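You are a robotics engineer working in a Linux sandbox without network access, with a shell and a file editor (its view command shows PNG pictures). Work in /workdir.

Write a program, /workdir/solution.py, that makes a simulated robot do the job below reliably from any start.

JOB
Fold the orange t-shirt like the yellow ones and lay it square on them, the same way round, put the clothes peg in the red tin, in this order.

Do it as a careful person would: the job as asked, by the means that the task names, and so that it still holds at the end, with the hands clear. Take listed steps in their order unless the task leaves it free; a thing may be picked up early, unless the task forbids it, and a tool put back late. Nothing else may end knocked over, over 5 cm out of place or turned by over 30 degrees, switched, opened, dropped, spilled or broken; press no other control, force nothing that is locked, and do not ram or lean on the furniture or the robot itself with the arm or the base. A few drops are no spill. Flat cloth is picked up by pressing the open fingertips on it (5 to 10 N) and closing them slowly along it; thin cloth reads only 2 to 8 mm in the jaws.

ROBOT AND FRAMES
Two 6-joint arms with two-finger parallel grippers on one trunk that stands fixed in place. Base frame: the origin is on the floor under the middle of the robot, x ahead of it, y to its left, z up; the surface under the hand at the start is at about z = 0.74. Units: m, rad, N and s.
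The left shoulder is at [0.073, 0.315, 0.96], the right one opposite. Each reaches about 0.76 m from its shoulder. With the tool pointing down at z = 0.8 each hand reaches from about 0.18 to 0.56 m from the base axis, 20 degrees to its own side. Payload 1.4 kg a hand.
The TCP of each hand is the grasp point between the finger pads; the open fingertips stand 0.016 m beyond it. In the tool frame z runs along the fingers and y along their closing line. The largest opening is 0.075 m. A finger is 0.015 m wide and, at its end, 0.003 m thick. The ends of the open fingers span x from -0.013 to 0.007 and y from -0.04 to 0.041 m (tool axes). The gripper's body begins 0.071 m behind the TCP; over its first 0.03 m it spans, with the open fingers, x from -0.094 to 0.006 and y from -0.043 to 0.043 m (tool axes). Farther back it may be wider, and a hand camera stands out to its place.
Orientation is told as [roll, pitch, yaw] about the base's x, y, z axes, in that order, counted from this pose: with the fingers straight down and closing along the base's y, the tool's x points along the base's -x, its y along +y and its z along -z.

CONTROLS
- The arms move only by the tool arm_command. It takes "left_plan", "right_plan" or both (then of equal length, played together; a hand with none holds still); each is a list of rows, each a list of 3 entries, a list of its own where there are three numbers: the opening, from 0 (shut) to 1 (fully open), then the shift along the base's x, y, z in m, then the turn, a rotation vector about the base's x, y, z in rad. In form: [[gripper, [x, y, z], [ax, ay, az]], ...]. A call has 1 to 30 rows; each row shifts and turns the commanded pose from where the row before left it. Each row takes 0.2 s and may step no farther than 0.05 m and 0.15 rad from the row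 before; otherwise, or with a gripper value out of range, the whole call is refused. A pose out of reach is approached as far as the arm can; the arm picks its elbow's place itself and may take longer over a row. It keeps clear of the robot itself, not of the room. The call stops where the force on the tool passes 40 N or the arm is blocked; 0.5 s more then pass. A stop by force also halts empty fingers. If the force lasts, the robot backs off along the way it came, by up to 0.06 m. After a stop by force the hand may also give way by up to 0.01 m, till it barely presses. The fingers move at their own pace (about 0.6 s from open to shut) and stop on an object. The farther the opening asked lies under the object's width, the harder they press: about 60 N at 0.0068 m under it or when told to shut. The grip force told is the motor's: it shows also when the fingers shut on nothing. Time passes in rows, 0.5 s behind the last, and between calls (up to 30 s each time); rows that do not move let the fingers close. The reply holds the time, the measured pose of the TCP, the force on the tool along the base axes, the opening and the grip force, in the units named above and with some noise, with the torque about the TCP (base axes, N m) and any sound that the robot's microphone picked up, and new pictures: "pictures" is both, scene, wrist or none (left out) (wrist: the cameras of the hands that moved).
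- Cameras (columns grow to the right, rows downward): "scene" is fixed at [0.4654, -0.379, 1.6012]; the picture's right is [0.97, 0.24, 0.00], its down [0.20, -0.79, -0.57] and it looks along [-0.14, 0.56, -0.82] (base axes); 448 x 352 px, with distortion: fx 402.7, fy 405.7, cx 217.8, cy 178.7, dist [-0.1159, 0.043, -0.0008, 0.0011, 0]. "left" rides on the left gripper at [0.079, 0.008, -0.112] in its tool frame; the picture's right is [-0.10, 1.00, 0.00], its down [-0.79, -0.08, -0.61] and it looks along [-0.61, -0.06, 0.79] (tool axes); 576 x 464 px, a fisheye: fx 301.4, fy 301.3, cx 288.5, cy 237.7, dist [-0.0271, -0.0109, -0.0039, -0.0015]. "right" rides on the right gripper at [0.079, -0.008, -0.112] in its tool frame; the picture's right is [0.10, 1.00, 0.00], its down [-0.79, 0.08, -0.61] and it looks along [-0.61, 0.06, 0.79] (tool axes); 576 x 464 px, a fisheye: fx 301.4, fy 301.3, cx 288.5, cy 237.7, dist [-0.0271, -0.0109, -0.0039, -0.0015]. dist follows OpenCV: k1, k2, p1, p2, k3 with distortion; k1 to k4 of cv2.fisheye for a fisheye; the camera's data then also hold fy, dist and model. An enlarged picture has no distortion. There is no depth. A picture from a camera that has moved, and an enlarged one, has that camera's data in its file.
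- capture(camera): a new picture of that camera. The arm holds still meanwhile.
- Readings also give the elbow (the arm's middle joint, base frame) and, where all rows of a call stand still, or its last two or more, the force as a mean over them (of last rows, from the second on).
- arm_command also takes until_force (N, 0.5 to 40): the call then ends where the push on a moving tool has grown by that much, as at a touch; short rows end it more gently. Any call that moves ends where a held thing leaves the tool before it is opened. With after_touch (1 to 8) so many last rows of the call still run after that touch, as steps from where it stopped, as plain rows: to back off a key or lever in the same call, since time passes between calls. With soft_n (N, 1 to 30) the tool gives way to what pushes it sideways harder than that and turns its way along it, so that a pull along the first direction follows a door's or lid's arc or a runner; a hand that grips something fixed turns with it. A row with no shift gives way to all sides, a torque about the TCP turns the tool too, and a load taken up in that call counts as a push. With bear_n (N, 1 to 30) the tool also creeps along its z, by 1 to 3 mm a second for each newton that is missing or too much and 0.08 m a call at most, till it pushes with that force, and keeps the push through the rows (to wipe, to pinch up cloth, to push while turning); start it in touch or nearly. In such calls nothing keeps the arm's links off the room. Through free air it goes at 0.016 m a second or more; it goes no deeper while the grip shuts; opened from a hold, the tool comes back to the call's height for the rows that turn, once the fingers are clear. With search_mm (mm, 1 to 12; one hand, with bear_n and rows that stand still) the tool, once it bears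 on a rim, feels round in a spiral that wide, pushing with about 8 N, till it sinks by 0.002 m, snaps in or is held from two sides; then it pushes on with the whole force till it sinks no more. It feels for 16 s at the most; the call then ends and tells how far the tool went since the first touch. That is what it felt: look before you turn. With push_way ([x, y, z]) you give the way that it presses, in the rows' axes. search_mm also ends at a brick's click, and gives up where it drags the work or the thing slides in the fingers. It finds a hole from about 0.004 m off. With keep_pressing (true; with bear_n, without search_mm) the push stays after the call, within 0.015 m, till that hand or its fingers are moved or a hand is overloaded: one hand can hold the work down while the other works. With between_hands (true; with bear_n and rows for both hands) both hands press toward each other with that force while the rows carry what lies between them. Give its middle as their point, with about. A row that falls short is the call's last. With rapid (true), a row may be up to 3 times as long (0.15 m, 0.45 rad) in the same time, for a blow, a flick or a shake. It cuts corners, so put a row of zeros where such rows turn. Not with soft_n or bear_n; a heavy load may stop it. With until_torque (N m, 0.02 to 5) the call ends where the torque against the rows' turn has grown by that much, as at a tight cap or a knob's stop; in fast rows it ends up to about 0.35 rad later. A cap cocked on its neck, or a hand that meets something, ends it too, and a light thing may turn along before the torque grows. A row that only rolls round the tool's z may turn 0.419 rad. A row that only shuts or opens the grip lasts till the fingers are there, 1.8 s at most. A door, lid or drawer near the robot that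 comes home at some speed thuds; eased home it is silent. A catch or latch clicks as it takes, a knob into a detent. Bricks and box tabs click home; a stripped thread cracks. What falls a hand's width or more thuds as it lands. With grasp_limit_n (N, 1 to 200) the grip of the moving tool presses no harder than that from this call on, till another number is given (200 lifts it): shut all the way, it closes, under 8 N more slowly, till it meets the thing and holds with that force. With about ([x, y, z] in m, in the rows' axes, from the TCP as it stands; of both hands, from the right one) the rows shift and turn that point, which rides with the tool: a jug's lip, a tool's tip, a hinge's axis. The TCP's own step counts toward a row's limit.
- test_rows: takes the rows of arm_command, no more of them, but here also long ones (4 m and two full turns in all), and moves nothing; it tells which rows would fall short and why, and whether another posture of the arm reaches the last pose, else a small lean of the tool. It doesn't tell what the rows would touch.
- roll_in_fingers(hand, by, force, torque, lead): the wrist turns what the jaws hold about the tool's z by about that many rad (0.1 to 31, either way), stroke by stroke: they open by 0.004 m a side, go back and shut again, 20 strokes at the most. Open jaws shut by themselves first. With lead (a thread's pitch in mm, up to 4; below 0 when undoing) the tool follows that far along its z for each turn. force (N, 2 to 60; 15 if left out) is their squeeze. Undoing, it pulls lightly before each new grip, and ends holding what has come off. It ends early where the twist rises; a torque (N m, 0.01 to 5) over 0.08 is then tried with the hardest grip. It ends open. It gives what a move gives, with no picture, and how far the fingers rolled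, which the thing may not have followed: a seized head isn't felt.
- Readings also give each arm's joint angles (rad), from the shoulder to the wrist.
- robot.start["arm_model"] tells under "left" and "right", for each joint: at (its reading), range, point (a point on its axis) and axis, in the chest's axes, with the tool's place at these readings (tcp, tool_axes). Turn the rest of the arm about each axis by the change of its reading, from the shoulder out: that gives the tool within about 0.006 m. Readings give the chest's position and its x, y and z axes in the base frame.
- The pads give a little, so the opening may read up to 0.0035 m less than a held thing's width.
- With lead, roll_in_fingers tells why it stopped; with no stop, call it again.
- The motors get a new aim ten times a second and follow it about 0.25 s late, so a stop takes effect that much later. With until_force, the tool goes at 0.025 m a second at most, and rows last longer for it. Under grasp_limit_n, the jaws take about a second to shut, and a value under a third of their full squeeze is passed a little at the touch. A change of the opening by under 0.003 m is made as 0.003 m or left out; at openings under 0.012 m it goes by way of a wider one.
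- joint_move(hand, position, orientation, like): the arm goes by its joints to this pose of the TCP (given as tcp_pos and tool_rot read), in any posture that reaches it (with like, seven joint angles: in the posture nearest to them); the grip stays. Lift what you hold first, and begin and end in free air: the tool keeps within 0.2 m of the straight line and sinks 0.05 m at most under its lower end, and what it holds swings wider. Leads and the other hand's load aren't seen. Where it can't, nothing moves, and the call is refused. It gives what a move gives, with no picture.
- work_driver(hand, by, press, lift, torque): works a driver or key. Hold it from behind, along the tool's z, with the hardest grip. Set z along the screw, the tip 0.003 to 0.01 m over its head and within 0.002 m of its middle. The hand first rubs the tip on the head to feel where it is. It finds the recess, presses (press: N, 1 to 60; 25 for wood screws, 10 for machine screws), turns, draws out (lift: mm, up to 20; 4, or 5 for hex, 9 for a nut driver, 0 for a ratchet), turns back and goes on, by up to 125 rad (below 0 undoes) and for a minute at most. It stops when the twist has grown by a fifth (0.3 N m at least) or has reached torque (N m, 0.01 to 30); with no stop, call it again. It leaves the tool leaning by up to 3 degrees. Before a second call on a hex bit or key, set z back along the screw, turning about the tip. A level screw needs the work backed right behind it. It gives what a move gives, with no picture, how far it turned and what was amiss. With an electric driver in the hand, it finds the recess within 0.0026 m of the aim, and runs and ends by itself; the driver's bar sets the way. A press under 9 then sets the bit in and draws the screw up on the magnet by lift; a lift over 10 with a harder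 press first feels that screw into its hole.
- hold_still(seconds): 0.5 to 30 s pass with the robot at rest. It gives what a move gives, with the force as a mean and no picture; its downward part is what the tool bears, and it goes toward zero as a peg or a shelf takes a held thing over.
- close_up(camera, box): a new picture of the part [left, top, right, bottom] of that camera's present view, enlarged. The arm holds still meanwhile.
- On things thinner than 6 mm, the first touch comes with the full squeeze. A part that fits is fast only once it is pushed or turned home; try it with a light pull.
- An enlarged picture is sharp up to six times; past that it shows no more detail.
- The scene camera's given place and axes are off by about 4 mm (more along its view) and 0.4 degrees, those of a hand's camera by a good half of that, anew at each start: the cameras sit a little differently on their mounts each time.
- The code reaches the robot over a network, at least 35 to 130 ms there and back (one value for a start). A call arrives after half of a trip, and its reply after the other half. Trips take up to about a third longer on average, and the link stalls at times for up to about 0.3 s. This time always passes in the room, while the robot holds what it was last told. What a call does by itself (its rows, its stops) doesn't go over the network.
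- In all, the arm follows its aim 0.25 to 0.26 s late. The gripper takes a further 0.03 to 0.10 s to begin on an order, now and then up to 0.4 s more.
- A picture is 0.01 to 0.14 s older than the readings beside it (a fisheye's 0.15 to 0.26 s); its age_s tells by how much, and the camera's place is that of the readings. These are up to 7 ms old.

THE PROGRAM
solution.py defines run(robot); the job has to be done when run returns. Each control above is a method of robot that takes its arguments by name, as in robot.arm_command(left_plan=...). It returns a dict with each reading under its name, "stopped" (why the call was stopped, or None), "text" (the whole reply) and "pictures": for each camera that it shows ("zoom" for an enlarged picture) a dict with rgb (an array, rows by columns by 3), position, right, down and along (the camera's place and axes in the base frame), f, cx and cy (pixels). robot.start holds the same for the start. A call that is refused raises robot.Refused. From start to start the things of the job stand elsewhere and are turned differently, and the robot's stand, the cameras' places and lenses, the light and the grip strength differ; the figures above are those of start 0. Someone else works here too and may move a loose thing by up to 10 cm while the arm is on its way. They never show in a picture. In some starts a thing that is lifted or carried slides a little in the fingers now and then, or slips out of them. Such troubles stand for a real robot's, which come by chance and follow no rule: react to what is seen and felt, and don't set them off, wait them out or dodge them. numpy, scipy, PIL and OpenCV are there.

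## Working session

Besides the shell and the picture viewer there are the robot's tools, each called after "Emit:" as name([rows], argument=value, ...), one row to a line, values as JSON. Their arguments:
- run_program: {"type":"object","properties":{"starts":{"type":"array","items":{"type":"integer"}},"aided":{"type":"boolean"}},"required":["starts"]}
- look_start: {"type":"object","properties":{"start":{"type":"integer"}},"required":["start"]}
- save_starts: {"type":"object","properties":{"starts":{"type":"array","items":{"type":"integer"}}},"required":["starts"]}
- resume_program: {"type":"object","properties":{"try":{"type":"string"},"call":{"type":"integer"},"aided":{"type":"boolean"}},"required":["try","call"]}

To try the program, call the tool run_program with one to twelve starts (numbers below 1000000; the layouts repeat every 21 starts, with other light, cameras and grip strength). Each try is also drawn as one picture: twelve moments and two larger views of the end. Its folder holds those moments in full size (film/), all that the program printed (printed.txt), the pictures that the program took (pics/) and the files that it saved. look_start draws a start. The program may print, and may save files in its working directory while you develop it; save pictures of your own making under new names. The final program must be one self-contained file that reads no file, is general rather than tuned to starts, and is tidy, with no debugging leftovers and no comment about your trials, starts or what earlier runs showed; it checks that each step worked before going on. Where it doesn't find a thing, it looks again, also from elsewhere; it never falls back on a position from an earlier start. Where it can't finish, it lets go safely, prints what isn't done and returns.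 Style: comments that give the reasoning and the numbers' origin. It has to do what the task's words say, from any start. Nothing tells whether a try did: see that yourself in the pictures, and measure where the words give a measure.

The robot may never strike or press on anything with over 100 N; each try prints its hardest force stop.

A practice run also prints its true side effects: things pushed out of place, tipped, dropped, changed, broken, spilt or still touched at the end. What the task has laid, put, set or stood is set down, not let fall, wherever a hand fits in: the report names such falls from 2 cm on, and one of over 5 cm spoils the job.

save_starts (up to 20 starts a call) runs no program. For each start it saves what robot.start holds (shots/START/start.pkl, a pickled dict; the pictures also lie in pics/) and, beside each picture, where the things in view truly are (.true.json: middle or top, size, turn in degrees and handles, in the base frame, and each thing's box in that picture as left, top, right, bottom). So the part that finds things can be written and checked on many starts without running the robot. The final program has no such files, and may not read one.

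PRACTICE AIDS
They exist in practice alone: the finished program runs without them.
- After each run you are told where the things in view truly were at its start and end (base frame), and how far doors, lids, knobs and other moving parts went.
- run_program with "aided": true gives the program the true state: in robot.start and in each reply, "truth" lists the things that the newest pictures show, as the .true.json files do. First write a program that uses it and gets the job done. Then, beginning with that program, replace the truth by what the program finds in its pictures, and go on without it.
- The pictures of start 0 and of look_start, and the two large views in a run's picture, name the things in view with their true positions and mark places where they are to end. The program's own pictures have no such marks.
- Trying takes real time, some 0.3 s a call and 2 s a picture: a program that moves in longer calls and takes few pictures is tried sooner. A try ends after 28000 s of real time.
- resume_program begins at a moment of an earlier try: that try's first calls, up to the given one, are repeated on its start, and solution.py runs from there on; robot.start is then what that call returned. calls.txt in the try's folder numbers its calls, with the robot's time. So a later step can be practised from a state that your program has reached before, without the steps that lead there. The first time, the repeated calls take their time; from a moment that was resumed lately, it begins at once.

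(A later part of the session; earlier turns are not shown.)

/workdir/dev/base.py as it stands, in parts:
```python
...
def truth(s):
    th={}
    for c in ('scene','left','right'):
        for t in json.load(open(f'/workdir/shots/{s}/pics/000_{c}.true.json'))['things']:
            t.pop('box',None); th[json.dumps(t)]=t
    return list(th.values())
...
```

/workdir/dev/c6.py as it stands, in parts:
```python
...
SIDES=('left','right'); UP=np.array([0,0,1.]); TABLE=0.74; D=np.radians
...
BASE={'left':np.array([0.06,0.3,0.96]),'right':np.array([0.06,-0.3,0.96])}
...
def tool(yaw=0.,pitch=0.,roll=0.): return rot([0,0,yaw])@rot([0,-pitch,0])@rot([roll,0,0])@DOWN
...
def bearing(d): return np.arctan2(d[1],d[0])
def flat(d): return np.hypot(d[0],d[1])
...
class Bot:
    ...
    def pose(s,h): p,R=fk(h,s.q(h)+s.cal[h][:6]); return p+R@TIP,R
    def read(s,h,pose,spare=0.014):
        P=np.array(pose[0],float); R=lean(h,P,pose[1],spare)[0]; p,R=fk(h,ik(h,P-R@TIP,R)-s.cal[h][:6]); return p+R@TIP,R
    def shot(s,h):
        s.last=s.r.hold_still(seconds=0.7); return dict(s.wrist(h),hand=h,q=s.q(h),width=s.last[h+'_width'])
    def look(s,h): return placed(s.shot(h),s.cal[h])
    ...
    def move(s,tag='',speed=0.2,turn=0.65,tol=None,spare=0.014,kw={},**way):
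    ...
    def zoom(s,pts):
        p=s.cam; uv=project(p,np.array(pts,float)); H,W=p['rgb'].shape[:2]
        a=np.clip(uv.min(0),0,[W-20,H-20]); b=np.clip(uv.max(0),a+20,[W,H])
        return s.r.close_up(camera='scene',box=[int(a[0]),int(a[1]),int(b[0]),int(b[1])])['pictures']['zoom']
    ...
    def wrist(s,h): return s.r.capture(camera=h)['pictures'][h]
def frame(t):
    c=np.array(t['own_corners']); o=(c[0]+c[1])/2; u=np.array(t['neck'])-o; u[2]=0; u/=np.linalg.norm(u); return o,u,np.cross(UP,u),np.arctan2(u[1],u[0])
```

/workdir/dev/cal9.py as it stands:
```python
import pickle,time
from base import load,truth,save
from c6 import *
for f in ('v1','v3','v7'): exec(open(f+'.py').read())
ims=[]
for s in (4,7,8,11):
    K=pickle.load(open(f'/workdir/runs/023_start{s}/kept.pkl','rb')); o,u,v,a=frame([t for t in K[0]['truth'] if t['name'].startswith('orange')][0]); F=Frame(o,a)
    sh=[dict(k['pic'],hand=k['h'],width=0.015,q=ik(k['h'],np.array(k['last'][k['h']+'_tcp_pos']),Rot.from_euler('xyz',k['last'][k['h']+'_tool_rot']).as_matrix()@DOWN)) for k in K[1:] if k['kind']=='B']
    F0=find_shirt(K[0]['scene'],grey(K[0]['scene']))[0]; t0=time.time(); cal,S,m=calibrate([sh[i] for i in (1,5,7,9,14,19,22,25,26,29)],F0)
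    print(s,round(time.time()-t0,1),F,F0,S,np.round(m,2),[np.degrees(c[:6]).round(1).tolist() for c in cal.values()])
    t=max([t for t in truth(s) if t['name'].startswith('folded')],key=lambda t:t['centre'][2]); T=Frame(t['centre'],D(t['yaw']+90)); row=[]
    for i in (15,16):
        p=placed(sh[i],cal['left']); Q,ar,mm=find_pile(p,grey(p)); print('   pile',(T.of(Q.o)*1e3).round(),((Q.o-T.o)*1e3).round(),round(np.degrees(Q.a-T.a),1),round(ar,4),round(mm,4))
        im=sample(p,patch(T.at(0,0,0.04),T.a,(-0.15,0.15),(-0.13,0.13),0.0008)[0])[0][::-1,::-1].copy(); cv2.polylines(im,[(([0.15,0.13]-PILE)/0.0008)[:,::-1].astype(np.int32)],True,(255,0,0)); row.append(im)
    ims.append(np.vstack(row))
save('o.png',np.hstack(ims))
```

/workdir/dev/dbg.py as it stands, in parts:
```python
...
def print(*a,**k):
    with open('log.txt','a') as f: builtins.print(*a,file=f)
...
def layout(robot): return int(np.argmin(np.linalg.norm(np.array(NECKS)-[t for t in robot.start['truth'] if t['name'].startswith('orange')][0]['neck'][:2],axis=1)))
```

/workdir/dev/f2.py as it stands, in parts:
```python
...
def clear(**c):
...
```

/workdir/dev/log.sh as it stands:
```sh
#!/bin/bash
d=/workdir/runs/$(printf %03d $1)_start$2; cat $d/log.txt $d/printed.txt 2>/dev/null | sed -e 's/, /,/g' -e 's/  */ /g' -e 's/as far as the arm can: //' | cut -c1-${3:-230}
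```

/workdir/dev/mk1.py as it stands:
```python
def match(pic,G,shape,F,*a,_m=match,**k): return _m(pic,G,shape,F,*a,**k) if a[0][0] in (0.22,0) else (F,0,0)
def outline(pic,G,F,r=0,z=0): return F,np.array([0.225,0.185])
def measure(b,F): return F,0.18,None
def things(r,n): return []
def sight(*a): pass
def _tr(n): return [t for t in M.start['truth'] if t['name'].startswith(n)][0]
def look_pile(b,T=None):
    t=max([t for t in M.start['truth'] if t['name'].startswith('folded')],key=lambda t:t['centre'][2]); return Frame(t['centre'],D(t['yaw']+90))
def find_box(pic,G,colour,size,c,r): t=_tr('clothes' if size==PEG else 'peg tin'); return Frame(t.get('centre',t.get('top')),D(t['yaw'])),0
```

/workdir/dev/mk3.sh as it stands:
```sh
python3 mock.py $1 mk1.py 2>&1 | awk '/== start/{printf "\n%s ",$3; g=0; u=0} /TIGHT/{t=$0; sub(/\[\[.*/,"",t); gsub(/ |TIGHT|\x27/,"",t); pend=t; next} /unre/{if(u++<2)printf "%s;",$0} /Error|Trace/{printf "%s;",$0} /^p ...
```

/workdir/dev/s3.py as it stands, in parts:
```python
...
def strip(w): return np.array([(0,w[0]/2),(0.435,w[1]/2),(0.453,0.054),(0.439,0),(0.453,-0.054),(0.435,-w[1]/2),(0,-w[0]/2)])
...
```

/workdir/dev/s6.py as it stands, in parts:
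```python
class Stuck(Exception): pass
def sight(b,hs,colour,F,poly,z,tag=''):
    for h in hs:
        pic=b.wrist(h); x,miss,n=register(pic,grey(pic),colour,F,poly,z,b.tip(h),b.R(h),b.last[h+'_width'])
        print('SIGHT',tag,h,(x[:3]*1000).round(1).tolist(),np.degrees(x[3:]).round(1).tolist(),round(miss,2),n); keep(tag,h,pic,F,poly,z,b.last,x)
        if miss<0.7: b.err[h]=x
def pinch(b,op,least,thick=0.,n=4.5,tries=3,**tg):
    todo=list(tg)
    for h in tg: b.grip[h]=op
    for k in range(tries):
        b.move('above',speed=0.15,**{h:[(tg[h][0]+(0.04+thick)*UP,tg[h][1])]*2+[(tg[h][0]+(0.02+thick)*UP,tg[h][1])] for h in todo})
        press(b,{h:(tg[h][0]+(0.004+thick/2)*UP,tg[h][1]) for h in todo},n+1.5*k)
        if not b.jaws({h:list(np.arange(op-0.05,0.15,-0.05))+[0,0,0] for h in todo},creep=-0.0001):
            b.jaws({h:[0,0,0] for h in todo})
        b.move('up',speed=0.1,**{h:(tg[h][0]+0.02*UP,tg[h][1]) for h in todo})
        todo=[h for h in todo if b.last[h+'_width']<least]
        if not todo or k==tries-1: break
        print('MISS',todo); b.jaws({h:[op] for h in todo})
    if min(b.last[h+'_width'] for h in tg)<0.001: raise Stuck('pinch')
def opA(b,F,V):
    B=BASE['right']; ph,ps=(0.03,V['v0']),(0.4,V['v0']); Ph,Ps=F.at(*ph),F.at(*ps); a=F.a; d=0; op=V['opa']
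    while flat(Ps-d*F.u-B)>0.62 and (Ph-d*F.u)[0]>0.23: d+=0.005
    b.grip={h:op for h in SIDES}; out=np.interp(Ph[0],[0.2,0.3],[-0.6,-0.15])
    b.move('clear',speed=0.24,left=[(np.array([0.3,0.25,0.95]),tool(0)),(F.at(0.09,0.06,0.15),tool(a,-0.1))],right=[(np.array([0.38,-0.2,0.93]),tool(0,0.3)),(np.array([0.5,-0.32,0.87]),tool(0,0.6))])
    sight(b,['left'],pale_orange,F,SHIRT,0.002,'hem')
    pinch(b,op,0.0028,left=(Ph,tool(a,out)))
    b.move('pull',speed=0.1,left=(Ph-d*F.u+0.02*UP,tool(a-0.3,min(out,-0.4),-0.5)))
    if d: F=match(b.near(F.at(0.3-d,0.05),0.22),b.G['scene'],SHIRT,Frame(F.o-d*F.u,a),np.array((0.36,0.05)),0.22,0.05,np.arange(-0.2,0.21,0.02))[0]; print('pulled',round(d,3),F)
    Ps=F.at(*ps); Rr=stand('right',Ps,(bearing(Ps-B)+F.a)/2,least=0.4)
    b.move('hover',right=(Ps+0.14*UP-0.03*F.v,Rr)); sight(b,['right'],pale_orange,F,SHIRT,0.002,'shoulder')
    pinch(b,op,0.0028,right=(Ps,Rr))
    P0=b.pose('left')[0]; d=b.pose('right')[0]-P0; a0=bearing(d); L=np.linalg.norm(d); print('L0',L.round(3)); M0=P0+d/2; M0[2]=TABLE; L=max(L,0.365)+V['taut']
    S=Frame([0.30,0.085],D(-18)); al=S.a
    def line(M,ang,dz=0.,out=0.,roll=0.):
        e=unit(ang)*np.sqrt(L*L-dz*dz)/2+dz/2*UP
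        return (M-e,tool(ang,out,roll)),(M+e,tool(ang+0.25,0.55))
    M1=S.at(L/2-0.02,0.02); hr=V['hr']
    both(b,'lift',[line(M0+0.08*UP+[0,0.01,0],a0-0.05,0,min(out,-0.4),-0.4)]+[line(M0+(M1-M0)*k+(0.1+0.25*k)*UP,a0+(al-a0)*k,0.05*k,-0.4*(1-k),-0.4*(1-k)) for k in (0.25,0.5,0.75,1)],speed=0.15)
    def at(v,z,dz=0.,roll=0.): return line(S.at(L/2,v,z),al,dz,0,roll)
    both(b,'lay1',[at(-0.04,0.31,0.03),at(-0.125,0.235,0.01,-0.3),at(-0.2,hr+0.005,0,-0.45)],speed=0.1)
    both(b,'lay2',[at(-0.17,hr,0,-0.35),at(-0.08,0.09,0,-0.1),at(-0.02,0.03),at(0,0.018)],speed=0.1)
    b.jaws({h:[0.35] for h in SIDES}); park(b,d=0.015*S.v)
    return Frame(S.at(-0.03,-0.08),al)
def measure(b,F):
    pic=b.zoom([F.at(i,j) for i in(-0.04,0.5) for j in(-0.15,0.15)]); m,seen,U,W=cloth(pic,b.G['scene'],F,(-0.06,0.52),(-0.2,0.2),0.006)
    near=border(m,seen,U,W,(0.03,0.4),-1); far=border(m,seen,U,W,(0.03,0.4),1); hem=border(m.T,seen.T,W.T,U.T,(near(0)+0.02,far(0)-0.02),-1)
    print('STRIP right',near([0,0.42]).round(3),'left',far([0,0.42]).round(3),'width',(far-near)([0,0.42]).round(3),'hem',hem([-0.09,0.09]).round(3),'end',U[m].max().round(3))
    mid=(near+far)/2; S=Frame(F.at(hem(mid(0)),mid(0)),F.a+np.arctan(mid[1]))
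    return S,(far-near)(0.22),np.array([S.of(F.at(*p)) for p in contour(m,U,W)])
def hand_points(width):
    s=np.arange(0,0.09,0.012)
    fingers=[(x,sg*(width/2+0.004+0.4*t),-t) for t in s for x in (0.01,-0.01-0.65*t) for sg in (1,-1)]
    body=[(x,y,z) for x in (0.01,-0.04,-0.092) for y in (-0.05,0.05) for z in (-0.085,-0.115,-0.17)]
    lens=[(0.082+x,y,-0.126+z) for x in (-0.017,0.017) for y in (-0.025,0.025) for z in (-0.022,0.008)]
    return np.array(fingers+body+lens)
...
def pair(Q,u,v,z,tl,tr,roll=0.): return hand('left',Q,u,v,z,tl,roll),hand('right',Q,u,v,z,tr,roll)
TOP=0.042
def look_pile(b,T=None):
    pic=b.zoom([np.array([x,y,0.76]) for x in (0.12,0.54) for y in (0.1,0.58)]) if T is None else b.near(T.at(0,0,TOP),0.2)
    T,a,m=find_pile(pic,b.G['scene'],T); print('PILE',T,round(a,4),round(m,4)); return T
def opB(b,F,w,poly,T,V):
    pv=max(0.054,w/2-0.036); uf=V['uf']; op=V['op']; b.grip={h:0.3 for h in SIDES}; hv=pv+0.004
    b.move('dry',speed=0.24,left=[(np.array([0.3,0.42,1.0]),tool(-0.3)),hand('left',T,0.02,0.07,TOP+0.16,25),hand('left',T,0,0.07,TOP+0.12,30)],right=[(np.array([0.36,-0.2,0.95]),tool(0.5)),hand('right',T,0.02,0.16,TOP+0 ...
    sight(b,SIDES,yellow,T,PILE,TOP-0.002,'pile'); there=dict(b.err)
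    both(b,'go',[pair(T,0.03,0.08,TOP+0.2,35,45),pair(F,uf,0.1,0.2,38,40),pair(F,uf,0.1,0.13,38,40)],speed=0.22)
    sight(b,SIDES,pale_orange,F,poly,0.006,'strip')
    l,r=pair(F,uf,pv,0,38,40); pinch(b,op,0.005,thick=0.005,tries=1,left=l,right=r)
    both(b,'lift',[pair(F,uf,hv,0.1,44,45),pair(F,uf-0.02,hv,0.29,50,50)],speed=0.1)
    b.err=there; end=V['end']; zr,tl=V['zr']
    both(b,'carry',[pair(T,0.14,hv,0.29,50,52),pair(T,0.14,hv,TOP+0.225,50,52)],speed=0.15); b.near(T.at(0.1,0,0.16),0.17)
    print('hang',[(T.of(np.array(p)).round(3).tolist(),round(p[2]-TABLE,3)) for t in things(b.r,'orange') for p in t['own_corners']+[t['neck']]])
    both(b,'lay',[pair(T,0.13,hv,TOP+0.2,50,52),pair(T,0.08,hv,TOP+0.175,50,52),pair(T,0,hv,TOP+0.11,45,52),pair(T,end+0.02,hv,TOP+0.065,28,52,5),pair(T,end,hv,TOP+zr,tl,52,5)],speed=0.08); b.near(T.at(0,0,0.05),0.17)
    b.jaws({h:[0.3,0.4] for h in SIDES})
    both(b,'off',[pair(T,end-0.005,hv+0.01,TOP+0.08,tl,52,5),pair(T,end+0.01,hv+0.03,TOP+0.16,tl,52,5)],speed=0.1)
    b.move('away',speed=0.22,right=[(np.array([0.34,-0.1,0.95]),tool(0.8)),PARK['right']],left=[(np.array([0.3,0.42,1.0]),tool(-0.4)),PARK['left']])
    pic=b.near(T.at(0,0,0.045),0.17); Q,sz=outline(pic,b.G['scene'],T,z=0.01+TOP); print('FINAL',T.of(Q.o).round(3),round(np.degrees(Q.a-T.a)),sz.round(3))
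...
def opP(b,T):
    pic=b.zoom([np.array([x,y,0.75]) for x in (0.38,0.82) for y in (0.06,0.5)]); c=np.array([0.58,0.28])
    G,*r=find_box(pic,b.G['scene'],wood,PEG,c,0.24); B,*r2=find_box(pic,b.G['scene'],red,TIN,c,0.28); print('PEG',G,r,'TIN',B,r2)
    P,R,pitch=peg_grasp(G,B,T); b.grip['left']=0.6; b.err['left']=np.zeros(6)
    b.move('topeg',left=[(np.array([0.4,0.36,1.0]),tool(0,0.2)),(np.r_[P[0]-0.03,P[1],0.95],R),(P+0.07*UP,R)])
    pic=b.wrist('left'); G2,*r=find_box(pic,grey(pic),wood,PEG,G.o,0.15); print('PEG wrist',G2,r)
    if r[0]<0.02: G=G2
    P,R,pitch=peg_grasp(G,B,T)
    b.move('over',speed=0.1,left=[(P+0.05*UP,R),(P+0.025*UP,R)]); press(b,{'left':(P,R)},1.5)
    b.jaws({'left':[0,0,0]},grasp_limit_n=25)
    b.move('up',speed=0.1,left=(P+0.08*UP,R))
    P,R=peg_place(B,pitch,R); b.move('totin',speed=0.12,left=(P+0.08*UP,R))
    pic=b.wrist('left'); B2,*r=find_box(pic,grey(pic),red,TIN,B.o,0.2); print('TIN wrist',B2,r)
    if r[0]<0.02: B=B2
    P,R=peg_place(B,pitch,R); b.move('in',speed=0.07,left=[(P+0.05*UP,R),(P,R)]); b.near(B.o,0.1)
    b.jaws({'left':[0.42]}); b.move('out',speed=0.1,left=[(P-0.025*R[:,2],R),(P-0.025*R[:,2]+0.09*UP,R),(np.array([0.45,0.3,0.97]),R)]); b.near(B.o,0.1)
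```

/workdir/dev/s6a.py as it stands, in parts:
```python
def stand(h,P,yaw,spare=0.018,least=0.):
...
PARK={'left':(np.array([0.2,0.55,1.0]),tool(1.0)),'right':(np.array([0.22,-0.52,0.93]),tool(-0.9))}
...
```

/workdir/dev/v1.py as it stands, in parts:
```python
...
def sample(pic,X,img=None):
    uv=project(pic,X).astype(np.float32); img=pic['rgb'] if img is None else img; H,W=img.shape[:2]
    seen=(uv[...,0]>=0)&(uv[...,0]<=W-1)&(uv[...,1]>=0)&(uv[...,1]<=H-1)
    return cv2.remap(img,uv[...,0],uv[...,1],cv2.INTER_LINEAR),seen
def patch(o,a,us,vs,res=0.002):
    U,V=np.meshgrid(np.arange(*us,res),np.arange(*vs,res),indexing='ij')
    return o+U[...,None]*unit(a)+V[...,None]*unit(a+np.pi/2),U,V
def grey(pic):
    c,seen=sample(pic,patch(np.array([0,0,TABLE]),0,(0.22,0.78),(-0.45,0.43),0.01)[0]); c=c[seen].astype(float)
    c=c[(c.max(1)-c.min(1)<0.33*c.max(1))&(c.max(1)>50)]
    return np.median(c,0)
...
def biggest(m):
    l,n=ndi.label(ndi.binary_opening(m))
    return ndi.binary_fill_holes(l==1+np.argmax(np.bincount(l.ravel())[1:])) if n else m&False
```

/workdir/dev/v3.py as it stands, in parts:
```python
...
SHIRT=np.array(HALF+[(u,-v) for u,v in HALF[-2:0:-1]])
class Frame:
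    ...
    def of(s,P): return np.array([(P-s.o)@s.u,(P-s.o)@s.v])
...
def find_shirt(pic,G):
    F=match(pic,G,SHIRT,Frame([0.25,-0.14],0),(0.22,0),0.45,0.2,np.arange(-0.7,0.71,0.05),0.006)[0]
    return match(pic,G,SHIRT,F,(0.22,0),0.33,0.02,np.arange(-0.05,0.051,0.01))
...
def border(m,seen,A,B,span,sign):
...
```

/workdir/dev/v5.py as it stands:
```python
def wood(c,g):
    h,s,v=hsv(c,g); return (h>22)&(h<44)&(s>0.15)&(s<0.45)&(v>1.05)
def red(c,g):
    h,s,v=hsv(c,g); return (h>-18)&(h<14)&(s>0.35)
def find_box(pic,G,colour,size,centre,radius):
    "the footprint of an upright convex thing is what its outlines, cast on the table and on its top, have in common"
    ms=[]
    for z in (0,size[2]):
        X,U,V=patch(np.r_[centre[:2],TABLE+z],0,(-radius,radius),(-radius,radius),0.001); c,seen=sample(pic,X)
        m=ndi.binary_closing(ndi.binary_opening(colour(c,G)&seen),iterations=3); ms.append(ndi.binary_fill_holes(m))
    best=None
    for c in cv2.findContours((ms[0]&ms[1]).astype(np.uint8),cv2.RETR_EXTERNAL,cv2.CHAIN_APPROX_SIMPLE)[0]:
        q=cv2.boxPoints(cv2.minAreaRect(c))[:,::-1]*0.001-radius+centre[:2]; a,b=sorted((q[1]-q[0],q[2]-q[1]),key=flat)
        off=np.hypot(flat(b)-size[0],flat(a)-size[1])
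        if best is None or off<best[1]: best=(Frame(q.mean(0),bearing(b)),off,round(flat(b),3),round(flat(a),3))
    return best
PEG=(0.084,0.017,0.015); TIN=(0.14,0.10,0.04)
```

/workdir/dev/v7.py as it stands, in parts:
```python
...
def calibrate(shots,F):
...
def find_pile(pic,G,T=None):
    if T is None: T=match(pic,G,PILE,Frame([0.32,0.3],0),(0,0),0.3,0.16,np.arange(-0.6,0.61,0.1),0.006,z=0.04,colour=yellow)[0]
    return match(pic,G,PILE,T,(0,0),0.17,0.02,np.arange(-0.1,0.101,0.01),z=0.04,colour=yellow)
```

```bash
cd /workdir/dev && cat cmodel.py; echo ----; head -30 f2.py; echo; for s in 14 3 12 4 13 20 5 1 17 7 2 16; do echo "s$s: $(./log.sh 21 $s 120 | grep -E ' pull l|pulled' | cut -c1-50 | tr '\n' ' ') $(./log.sh 21 $s 200| grep -E ' above r' | head -1 | cut -c1-75)"; done
```

```text
import numpy as np,pickle,os
# capsules in the tool frame: a(3), b(3), r, mirrored?, n
C0=[([-0.003,0.003,0.012],[0.0,0.035,-0.07],0.012,1,5),([-0.005,0.003,0.012],[-0.06,0.03,-0.07],0.012,1,5),
    ([-0.003,0.038,-0.08],[-0.085,0.038,-0.08],0.018,1,4),([-0.085,0.0,-0.085],[-0.005,0.0,-0.085],0.018,0,3),
    ([-0.044,0,-0.11],[-0.044,0,-0.166],0.04,0,3),([0.079,0,-0.12],[0.075,0,-0.125],0.025,0,2),([0.07,0,-0.125],[-0.01,0,-0.15],0.015,0,4)]
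X0=np.r_[np.concatenate([np.r_[a,b,r] for a,b,r,_,_ in C0]),[0.045,0.03,0.045,0.04,0.045,0.05,0.0,0.0,0.0,0.02]]
def spheres(x,h,p,R,P,A,g):
    loc=[];rad=[];op=[]
    for i,(_,_,_,mir,n) in enumerate(C0):
        a,b,r=x[7*i:7*i+3],x[7*i+3:7*i+6],x[7*i+6]; pts=a+(b-a)*np.linspace(0,1,n)[:,None]
        for s in ((1,-1) if mir else (1,)):
            loc.append(pts*[1,s,1]); rad+=[r]*n; op+=[s*mir*(0.0375 if i<2 else x[-1])]*n
    loc=np.concatenate(loc)[None]+g[:,None,None]*np.array(op)[None,:,None]*[0,1,0]
    S=[p[:,None]+np.einsum('nij,nsj->nsi',R,loc)]
    wr,wo,j4r,far,uar,basr,m,fo,uo,_=x[-10:]
    W=p+R@np.array([-0.044,0,-0.166]); sg=1 if h=='left' else -1
    def seg(a,b,n,r): S.append(a[:,None]+(b-a)[:,None]*np.linspace(0,1,n)[None,:,None]); rad.extend([r]*n)
    seg(W,P[:,4]+A[:,4]*wo*sg,3,wr); seg((P[:,3]+P[:,4])/2,P[:,3],2,j4r); nh=len(rad)
    def off(a,b,o): d=np.cross(b-a,A[:,2]); return o*d/np.linalg.norm(d,axis=1)[:,None]
    o=off(P[:,2],P[:,3],fo); seg(P[:,3]+o,P[:,2]+o,8,far); o=off(P[:,1],P[:,2],uo); seg(P[:,2]+o,P[:,1]+o,8,uar)
    B=P[:,0]*[1,1,0]; seg(B+[0,0,0.87],B+[0,0,0.96],3,basr)
    return np.concatenate(S,1),np.array(rad),nh
def boxd(a,lo,hi):
    e=np.maximum(np.array(lo)-a,a-np.array(hi)); return np.linalg.norm(np.maximum(e,0),axis=-1)+np.minimum(e.max(-1),0)
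def dists(x,cf,g):
    out={};S={}
    for h in cf:
        a,r,n=S[h]=spheres(x,h,*cf[h],g)
        dp=(boxd(a[:,:n],[-0.1,-0.436,0.794],[0.164,0.436,0.858])-r[:n]).min(1)
        ds=(np.linalg.norm(a[:,:n-2,None]-a[:,None,-5:],axis=3)-r[:n-2,None]-r[None,-5:]).min((1,2))
        out[h]=np.minimum(dp,ds)
    if len(cf)==2:
        a,r,_=S['left']; b=S['right'][0]
        d2=(a*a).sum(2)[:,:,None]+(b*b).sum(2)[:,None]-2*a@b.transpose(0,2,1)
        out['arms']=(np.sqrt(np.maximum(d2,0))-r[:,None]-r[None]).min((1,2))-x[-4]
    return out,S
if __name__=='__main__':
    from scipy.optimize import least_squares
    data=pickle.load(open('cdata.pkl','rb'))
    cf={h:[np.array([d[3][h][i] for d in data]) for i in range(4)] for h in('left','right')}
    g=np.array([d[1] for d in data]); lab=np.array([d[2] for d in data]); isl=np.array([d[4]=='left' for d in data])
    def res(x):
        o,_=dists(x,cf,g); db=np.where(isl,o['left'],o['right']); da=o['arms']
        return np.r_[np.where(lab==0,np.minimum(0,np.minimum(da,db)),np.where(lab==1,db,da)),0.15*(x-X0)]
    x=X0
    for fs in (0.02,0.004):
        s=least_squares(res,x,loss='soft_l1',f_scale=fs,max_nfev=30,x_scale=0.01); x=s.x
    print(x[:-10].reshape(-1,7).round(3),x[-10:].round(3)); np.save('cpar.npy',x)
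    r=s.fun[:len(data)]
    for k in 'ABCD':
        rr=np.array([a for a,d in zip(r,data) if d[0]==k and (d[2] or a)]); print(k,len(rr),np.percentile(rr*1000,[0,5,25,50,75,95,100]).round(1))
----
from base import load,truth
from c3 import *
import cmodel
CP=np.load('/workdir/dev/cpar.npy')
def conf(h,tip,R):
    "joint points from the closed form"
    p=tip-R@TIP; W=p-R@np.array([0.044,0,0.1663]); w=W-BASE[h]; az=bearing(w); r=unit(az); n=np.cross(UP,r); z=R[:,2]
    e=z-(z@n)*n; e/=np.linalg.norm(e); a5=np.cross(e,n); P4=W-0.074*e; S=BASE[h]+0.02*r; d=P4-S; L=np.linalg.norm(d)
    el=np.arctan2(d[2],d@r)+np.arccos(np.clip((L*L+0.264**2-0.2522**2)/(2*L*0.264),-1,1)); E=S+0.264*(np.cos(el)*r+np.sin(el)*UP)
    sg=1 if h=='left' else -1
    return p,R,np.array([BASE[h]-0.041*UP,S,E,P4,W+0.0394*a5,W+0.0353*z]),np.array([UP,n,n,n,sg*a5,z])
def clear(**c):
    cf={}; e={}
    for h,(tip,R) in c.items():
        R,e[h]=lean(h,np.array(tip,float),R); cf[h]=[np.array(a)[None] for a in conf(h,np.array(tip,float),R)]
    o,S=cmodel.dists(CP,cf,np.zeros(1)); o={k[0]:int(round(float(v[0])*1000)) for k,v in o.items()}
    for h in c:
        o['t'+h[0]]=int(np.degrees(np.arccos(np.clip(-cf[h][1][0][2,2],-1,1))))
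        if e[h]>-0.004: o['X'+h[0]]=int(e[h]*1000)
    return o
def fmt(o): return ' '.join(f'{k}{v}' for k,v in o.items())
def pile(s):
    t=max([x for x in truth(s) if x['name'].startswith('folded')],key=lambda x:x['centre'][2]); return np.array(t['centre'][:2]+[0.782]),D(t['yaw']+90)

s14:  16.7 pull l [220,-75,757] r=[-24,34,-3] Fz=-2.4 w   20.3 above r [578,-27,821] r=[2,-27,18] Fz=1.8 w=41.0 e=[2,-13,63] [-1,-1,
s3:  19.1 pull l [201,-89,759] r=[-26,35,-16] Fz=-1.4    22.5 above r [556,-99,795] r=[3,-22,10] Fz=1.1 w=41.0 e=[2,-12,40] [-1,1,0
s12:  13.2 pull l [216,-130,759] r=[-29,33,-18] Fz=-1.8   16.6 above r [569,-135,751] r=[1,-16,8] Fz=0.9 w=41.0 e=[-4,-2,-2] [0,1,0]
s4:  15.0 pull l [231,-45,757] r=[-29,26,-8] Fz=-1.4 w pulled 0.04 F(0.214,-0.138,12.6)   19.8 above r [583,37,755] r=[2,-33,21] Fz=2.1 w=41.0 e=[0,-2,-1] [0,0,-1] 
s13:  20.5 pull l [249,-12,757] r=[-27,26,-26] Fz=-1.7  pulled 0.12 F(0.226,-0.107,2.3)   24.7 above r [610,-3,758] r=[3,-37,14] Fz=0.6 w=40.9 e=[0,-2,1] [0,0,-1] 
s20:  19.0 pull l [219,-19,755] r=[-27,33,-4] Fz=-1.6 w   23.5 above r [574,70,773] r=[6,-39,24] Fz=1.7 w=41.0 e=[0,-3,1] [0,1,0] 
s5:  15.7 pull l [219,-151,763] r=[-28,31,-3] Fz=-1.1    19.5 above r [581,-82,763] r=[6,-23,12] Fz=1.4 w=40.9 e=[-6,-2,-3] [0,2,0]
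s1:  18.5 pull l [248,-1,755] r=[-28,26,-23] Fz=1.8 w= pulled 0.055 F(0.209,-0.072,-3.4)   22.9 above r [615,-17,766] r=[4,-38,10] Fz=1.1 w=41.0 e=[4,-1,5] [0,0,0] 
s17:  14.3 pull l [248,-77,763] r=[-28,23,-15] Fz=0.8 w pulled 0.045 F(0.233,-0.180,6.3)   18.6 above r [596,-40,753] r=[-2,-30,19] Fz=0.9 w=41.0 e=[-6,-2,-1] [-1,1,
s7:  15.0 pull l [251,-57,762] r=[-29,24,-18] Fz=-1.0    19.5 above r [625,-78,766] r=[5,-34,5] Fz=1.5 w=40.9 e=[3,-2,2] [0,0,0] 
s2:  12.8 pull l [202,-76,759] r=[-31,31,-3] Fz=-2.1 w   17.1 above r [558,39,759] r=[5,-30,25] Fz=1.9 w=40.9 e=[-4,-3,0] [0,1,0] 
s16:  14.8 pull l [222,-42,758] r=[-26,30,-3] Fz=-2.3 w pulled 0.005 F(0.211,-0.141,13.2)   19.4 above r [572,34,754] r=[3,-32,22] Fz=2.1 w=41.0 e=[-5,-1,-1] [0,2,0] 
```

```bash
cd /workdir/dev && python3 - <<'E'
s=open('s6.py').read()
a=s.index('def sight'); b=s.index('def pinch'); s=s[:a]+'''VIEWS={'right':[(-0.05,0.045,0.2,-80,15),(-0.02,0,0.2,0,0),(0.09,0.115,0.16,20,35),(-0.04,-0.075,0.15,72,40),(-0.12,0.195,0.2,70,15)],
       'left':[(-0.05,0,0.2,60,10),(-0.17,0.095,0.15,0,-6),(0,0.125,0.2,-90,5),(0,0.195,0.15,-108,38),(-0.19,0.29,0.2,-85,25)]}
VIA={'left':(np.array([0.33,0.3,1.0]),tool(0)),'right':(np.array([0.33,-0.3,0.97]),tool(0))}
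def survey(b):
    b.grip={h:0.2 for h in SIDES}; b.move('park',speed=0.22,**{h:[PARK[h]] for h in SIDES}); shots=[]
    pic=b.zoom([np.array([x,y,TABLE]) for x in (0.15,0.8) for y in (-0.5,0.2)]); F0=find_shirt(pic,b.G['scene'])[0]; T0=scene_pile(b)
    for h,views in VIEWS.items():
        way=[VIA[h]]
        for dx,dy,z,yaw,pitch in views:
            P=F0.at(0.23,0,z)+[dx,dy,0]; az=bearing(P-BASE[h])
            b.move('view',speed=0.22,**{h:way+[(P,tool(np.clip(D(yaw),az-1.7,az+1.7),D(pitch)))]}); shots.append(b.shot(h)); way=[]
        if h=='right': b.move('park',speed=0.22,right=[VIA[h],PARK[h]])
    b.cal,F,m=calibrate(shots,F0); print('CAL',F0,F,np.round(m,1).tolist(),[np.degrees(c[:6]).round(1).tolist() for c in b.cal.values()]); keep('cal',shots)
    return F,T0
def see_pile(b,T):
    b.grip['left']=1.; b.move('seepile',speed=0.22,left=(T.at(0,0,0.25),tool(np.clip(T.a,bearing(T.o-BASE['left'])-0.25,1)-np.pi/2))); pic=b.look('left'); keep('pile',pic)
    T,a,m=find_pile(pic,grey(pic),T); print('PILE',T,round(a,4),round(m,4)); return T
'''+s[b:]
a=s.index("    b.grip={h:op for h in SIDES}; out="); b=s.index("    P0=b.pose('left')[0]"); s=s[:a]+'''    b.grip={h:op for h in SIDES}; out=np.interp(Ph[0],[0.2,0.3],[-0.6,-0.15])
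    b.move('clear',speed=0.24,left=[(np.array([0.32,0.15,0.95]),tool(-0.5)),(F.at(0.06,0.09,0.12),tool(a,-0.2))],right=[(np.array([0.38,-0.4,0.93]),tool(-0.3,0.3)),(np.array([0.5,-0.32,0.9]),tool(0,0.5))])
    pinch(b,op,0.0028,left=(Ph,tool(a,out)))
    b.move('pull',speed=0.1,left=[(Ph-d*F.u+0.025*UP,tool(a-0.1,min(out,-0.45),-0.1)),(Ph-(d-0.008)*F.u+0.055*UP,tool(a-0.2,-0.25,-0.3))])
    F=Frame(F.o-d*F.u,a); Ps=F.at(*ps); Rr=stand('right',Ps,(bearing(Ps-B)+F.a)/2,least=0.3)
    b.move('hover',right=(Ps+0.14*UP-0.03*F.v,Rr)); pic=b.look('right'); keep('shoulder',pic)
    F2,ar,m=match(pic,grey(pic),SHIRT,F,np.array((0.39,0.06)),0.2,0.05,np.arange(-0.2,0.21,0.02),colour=pale_orange,pull=0.1); print('pulled',round(d,3),F,F2,(F.of(F2.at(*ps))-ps).round(3),round(ar,4),round(m,4))
    Ps=F2.at(*ps); Rr=stand('right',Ps,(bearing(Ps-B)+F.a)/2,least=0.3)
    pinch(b,op,0.0028,right=(Ps,Rr))
'''+s[b:]
s=s.replace("a0-0.05,0,min(out,-0.4),-0.4)]","a0-0.05,0,-0.25,-0.3)]").replace("0.05*k,-0.4*(1-k),-0.4*(1-k))","0.05*k,-0.25*(1-k),-0.3*(1-k))")
a=s.index("def measure"); b=s.index("def hand_points"); s=s[:a]+'''def strip(pic,G,F,colour,tag):
    X,U,W=patch(F.at(0,0,0.006),F.a,(-0.06,0.52),(-0.2,0.2)); c,seen=sample(pic,X); m=biggest(colour(c,G)&seen)
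    near=border(m,seen,U,W,(0.03,0.4),-1); far=border(m,seen,U,W,(0.03,0.4),1); hem=border(m.T,seen.T,W.T,U.T,(near(0)+0.02,far(0)-0.02),-1)
    print(tag,'right',near([0,0.42]).round(3),'left',far([0,0.42]).round(3),'width',(far-near)([0,0.42]).round(3),'hem',hem([-0.09,0.09]).round(3),'end',U[m].max().round(3))
    mid=(near+far)/2; S=Frame(F.at(hem(mid(0)),mid(0)),F.a+np.arctan(mid[1]))
    return S,(far-near)(0.22)
def measure(b,F):
    strip(b.zoom([F.at(i,j) for i in(-0.04,0.5) for j in(-0.15,0.15)]),b.G['scene'],F,orange,'SCENE'); b.grip['left']=1.
    b.move('seestrip',speed=0.22,left=[VIA['left'],(F.at(0.22,-0.04,0.26),tool(F.a-np.pi/2,-0.1))]); pic=b.look('left'); keep('strip',pic)
    return strip(pic,grey(pic),F,pale_orange,'STRIP')
'''+s[b:]
s=s.replace("def look_pile(","def scene_pile(").replace("print('PILE',T,round(a,4),round(m,4)); return T\ndef opB(b,F,w,poly,T,V):","print('scene pile',T,round(a,4),round(m,4)); return T\ndef opB(b,F,w,T,V):")
a=s.index("    b.move('dry'"); b=s.index("    l,r=pair(F,uf,pv"); s=s[:a]+'''    l,r=pair(F,uf,0.1,0.13,38,40); b.move('go',speed=0.22,left=[l,l],right=[(np.array([0.36,-0.33,0.95]),tool(0.4,0.2)),r])
'''+s[b:]
s=s.replace("b.err=there; end=V['end']; zr,tl=V['zr']","end=V['end']; zr,tl=V['zr']; T=Frame(T.at(np.clip(0.17-min(T.at(-0.113,v)[0] for v in (-0.075,0.075)),0,0.014),0),T.a)")
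s=s.replace("; b.err['left']=np.zeros(6)","").replace("pic=b.wrist('left'); G2","pic=b.look('left'); keep('peg',pic); G2").replace("pic=b.wrist('left'); B2","pic=b.look('left'); keep('tin',pic); B2")
open('s7.py','w').write(s)
open('e20.py','w').write('''import pickle
KEPT={}
def keep(tag,x): KEPT[tag]=x; pickle.dump(KEPT,open('kept.pkl','wb'))
def report(robot,TT):
    for t in things(robot,'orange'):
        keep('final',t); c=np.array([TT.of(np.array(p)) for p in t['corners']]); print('TRUE box',(c*1000).round().astype(int).tolist(),'own',[(TT.of(np.array(p))*1000).round().astype(int).tolist() for p in t['own_corners']+[t['neck']]])
def run(robot):
    b=Bot(robot); lay=layout(robot); k=lay; b.G={c:grey(p) for c,p in robot.start['pictures'].items()}; keep('truth',robot.start['truth'])
    V=dict(v0=0.09,opa=0.55,taut=0.008,hr=0.165,op=0.9,uf=0.219,end=-0.076,zr=[(0.045,18),(0.03,8)][k%2]); print(V)
    t=max([t for t in robot.start['truth'] if t['name'].startswith('folded')],key=lambda t:t['centre'][2]); TT=Frame(t['centre'],D(t['yaw']+90))
    o,u,v,a=frame([t for t in robot.start['truth'] if t['name'].startswith('orange')][0]); print('true pile',TT,'shirt',Frame(o,a))
    try:
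        F,T=survey(b); T=see_pile(b,T)
        F=opA(b,F,V); F,w=measure(b,F)
        print('corners',[F.of(np.array(p)).round(3).tolist() for t in things(robot,'orange') for p in t['own_corners']+[t['neck']]])
        opB(b,F,w,T,V); report(robot,TT); see_pile(b,T) if 0 else 0
        opP(b,T)
    except Stuck as e: print('STUCK',e)
''')
m=open('mk1.py').read()
m=m.replace("def measure(b,F): return F,0.18,None","def strip(pic,G,F,*a): return F,0.18\ndef calibrate(shots,F): return {h:np.zeros(12) for h in SIDES},F,[0]\ndef keep(*a): pass\ndef find_pile(pic,G,T): return T,0,0").replace("def look_pile","def scene_pile").replace("def sight(*a): pass\n","def find_shirt(pic,G): o,u,v,a=frame(_tr('orange')); return Frame(o,a),0,0\n").replace("return _m(pic,G,shape,F,*a,**k) if a[0][0] in (0.22,0) else (F,0,0)","return (F,0,0)")
open('mk1.py','w').write(m)
E
./mk.sh c6.py dbg.py v1.py v3.py v7.py v5.py s6a.py s7.py e20.py; time bash mk3.sh 0,1,2,3,4,5,6,7,8,9,10,11,12,13,14,15,16,17,18,19,20 | cut -c1-330; python3 -c "
from base import *
print([t for t in truth(3) if t['name'].startswith(('orange','folded'))])"
```

```text
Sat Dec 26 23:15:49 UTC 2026

0 {arms:3}@above;place [ 0. -16.] 0.0 0.01 0.006 gap 0.014 0.22;
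1 {arms:3}@above;place [-12. -28.] -0.012 0.02 0.006 gap 0.008 0.62;
2 {arms:3}@above;{left:2,right:4}@off;place [-24. -48.] -0.012 -0.02 0.0 gap 0.003 0.94;
3 {arms:3}@above;{left:3}@off;place [-12. -16.] 0.0 0.01 0.006 gap 0.013 0.24;
4 {arms:3}@above;place [ 0. -24.] -0.012 0.02 0.0 gap 0.007 0.5;
5 {arms:1}@above;{arms:-6}@press;{arms:-6}@jaws;{arms:-6}@up;{arms:3}@above;{left:15,right:2,arms:14}@off;place [-12. -24.] -0.012 0.02 0.0 gap 0.009 0.44;
6 place [ 0. -24.] -0.012 0.02 0.0 gap 0.009 0.42;
7 {arms:3}@above;place [ 0. -52.] -0.012 -0.02 0.0 gap 0.003 0.89;
8 {arms:3}@above;place [-12. -28.] -0.012 0.02 0.0 gap 0.008 0.48;
9 {arms:3}@above;place [-36. -24.] 0.0 0.01 0.006 gap 0.003 0.98;
10 place [-12. -12.] 0.0 0.01 0.006 gap 0.015 0.17;
11 {arms:-8}@above;{arms:-10}@press;{arms:-9}@jaws;{arms:-10}@up;{arms:3}@lift;{arms:3}@above;place [ 0. -32.] -0.012 0.02 0.006 gap 0.009 0.57;
12 {arms:3}@above;place [-24. -28.] -0.012 0.02 0.0 gap 0.001 0.96;
13 {arms:3}@above;place [ 36. -32.] 0.0 0.0 0.0 gap 0.002 0.94;
14 {left:3,right:16,arms:18}@lay;{left:3,right:16}@jaws;{left:1}@off;place [-12. -32.] 0.0 0.02 0.0 gap 0.006 0.64;
15 {arms:3}@above;place [ 0. -32.] 0.012 0.02 0.006 gap 0.009 0.57;
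16 {arms:3}@above;place [-24. -12.] -0.012 0.01 0.0 gap 0.009 0.4;
17 {arms:3}@above;place [-12. -52.] 0.012 -0.02 0.0 gap 0.003 0.89;
18 {arms:3}@above;place [12. 48.] 0.012 -0.02 0.0 gap 0.002 0.96;
19 {arms:-1}@above;{arms:-3}@press;{arms:-3}@jaws;{arms:-3}@up;{arms:3}@above;place [ 0. -28.] 0.012 0.02 0.006 gap 0.009 0.53;
20 {arms:3}@above;place [ 24. -16.] 0.012 0.01 0.006 gap 0.009 0.53;
[{'name': 'orange t-shirt', 'centre': [0.41, -0.187, 0.742], 'corners': [[0.521, 0.067, 0.743], [0.176, -0.024, 0.742], [0.181, -0.357, 0.742], [0.529, -0.437, 0.742]], 'top_z': 0.748, 'own_corners': [[0.176, -0.024, 0.742], [0.181, -0.357, 0.742], [0.529, -0.437, 0.742], [0.521, 0.067, 0.743]], 'lies_open': 1.0, 'neck': [0.613, -0.184, 0.742]}, {'name': 'folded yellow t-shirt', 'centre': [0.292, 0.279, 0.771], 'size': [0.189, 0.229, 0.021], 'yaw': -79.0, 'tilt': 0, 'foot_top_z': [0.761, 0.782]}, {'name': 'folded yellow t-shirt', 'centre': [0.305, 0.279, 0.75], 'size': [0.189, 0.229, 0.021], 'yaw': -82.0, 'tilt': 0, 'foot_top_z': [0.738, 0.762]}]
real	0m40.827s
user	0m38.713s
sys	0m2.063s
```

```bash
cd /workdir/dev && cat > wait.py <<'E'
import f2,cmodel
from base import truth
from c6 import *
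for f in ('v1','v3','s6a'): exec(open(f+'.py').read())
B=BASE['right']; C=[]
for s in range(21):
    o,u,v,a=frame([t for t in truth(s) if t['name'].startswith('orange')][0]); F=Frame(o,a); Ph,Ps=F.at(0.03,0.09),F.at(0.4,0.09); d=0
    while flat(Ps-d*F.u-B)>0.62 and (Ph-d*F.u)[0]>0.23: d+=0.005
    Ps=Ps-d*F.u; C.append((F,Ph-d*F.u,Ps,stand('right',Ps,(bearing(Ps-B)+F.a)/2,least=0.3)))
out=[]
for z in (0.04,0.055):
  for yaw in (-0.6,-0.3,0):
    for p in (-0.25,-0.1,0.05):
      for r in (-0.3,-0.6):
        o=[f2.clear(left=(Ph+z*UP+0.008*F.u,tool(F.a+yaw,p,r)),right=(Ps+0.005*UP,Rr)) for F,Ph,Ps,Rr in C]
        out.append((min(min(x['a'] for x in o),min(x['l'] for x in o)),z,yaw,p,r,min(x['a'] for x in o),min(x['l'] for x in o),sum('Xl' in x for x in o)))
for o in sorted(out)[::-1][:10]: print(o)
E
python3 wait.py
```

```text
(37, 0.04, -0.3, -0.25, -0.6, 44, 37, 0)
(36, 0.055, 0, -0.25, -0.6, 37, 36, 0)
(36, 0.04, 0, -0.25, -0.6, 50, 36, 0)
(34, 0.04, -0.3, -0.1, -0.6, 36, 34, 0)
(32, 0.04, 0, -0.1, -0.6, 32, 33, 0)
(31, 0.055, -0.3, -0.25, -0.6, 31, 37, 0)
(22, 0.055, -0.3, -0.1, -0.6, 22, 34, 0)
(22, 0.04, -0.3, 0.05, -0.6, 27, 22, 0)
(22, 0.04, -0.6, 0.05, -0.6, 28, 22, 0)
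(21, 0.055, 0, -0.1, -0.6, 21, 33, 0)
```

```bash
cd /workdir/dev && sed -i 's/(Ph-(d-0.008)\*F.u+0.055\*UP,tool(a-0.2,-0.25,-0.3))/(Ph-(d-0.006)*F.u+0.04*UP,tool(a-0.15,-0.25,-0.6))/; s/a0-0.05,0,-0.25,-0.3)\]/a0-0.05,0,-0.25,-0.55)]/; s/0.05\*k,-0.25\*(1-k),-0.3\*(1-k))/0.05*k,-0.25*(1-k),-0.5*(1-k))/' s7.py && ./mk.sh c6.py dbg.py v1.py v3.py v7.py v5.py s6a.py s7.py e20.py; bash mk3.sh 3,5,11,12,14,19 | cut -c1-230
```

```text
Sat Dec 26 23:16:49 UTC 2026

3 {arms:3}@above;{left:3}@off;place [-12. -16.] 0.0 0.01 0.006 gap 0.013 0.24;
5 {left:15,right:2,arms:14}@off;place [-12. -24.] -0.012 0.02 0.0 gap 0.009 0.44;
11 {arms:3}@above;place [ 0. -32.] -0.012 0.02 0.006 gap 0.009 0.57;
12 place [-24. -28.] -0.012 0.02 0.0 gap 0.001 0.96;
14 {left:3,right:16,arms:18}@lay;{left:3,right:16}@jaws;{left:1}@off;place [-12. -32.] 0.0 0.02 0.0 gap 0.006 0.64;
19 {arms:3}@above;place [ 0. -28.] 0.012 0.02 0.006 gap 0.009 0.53;
```

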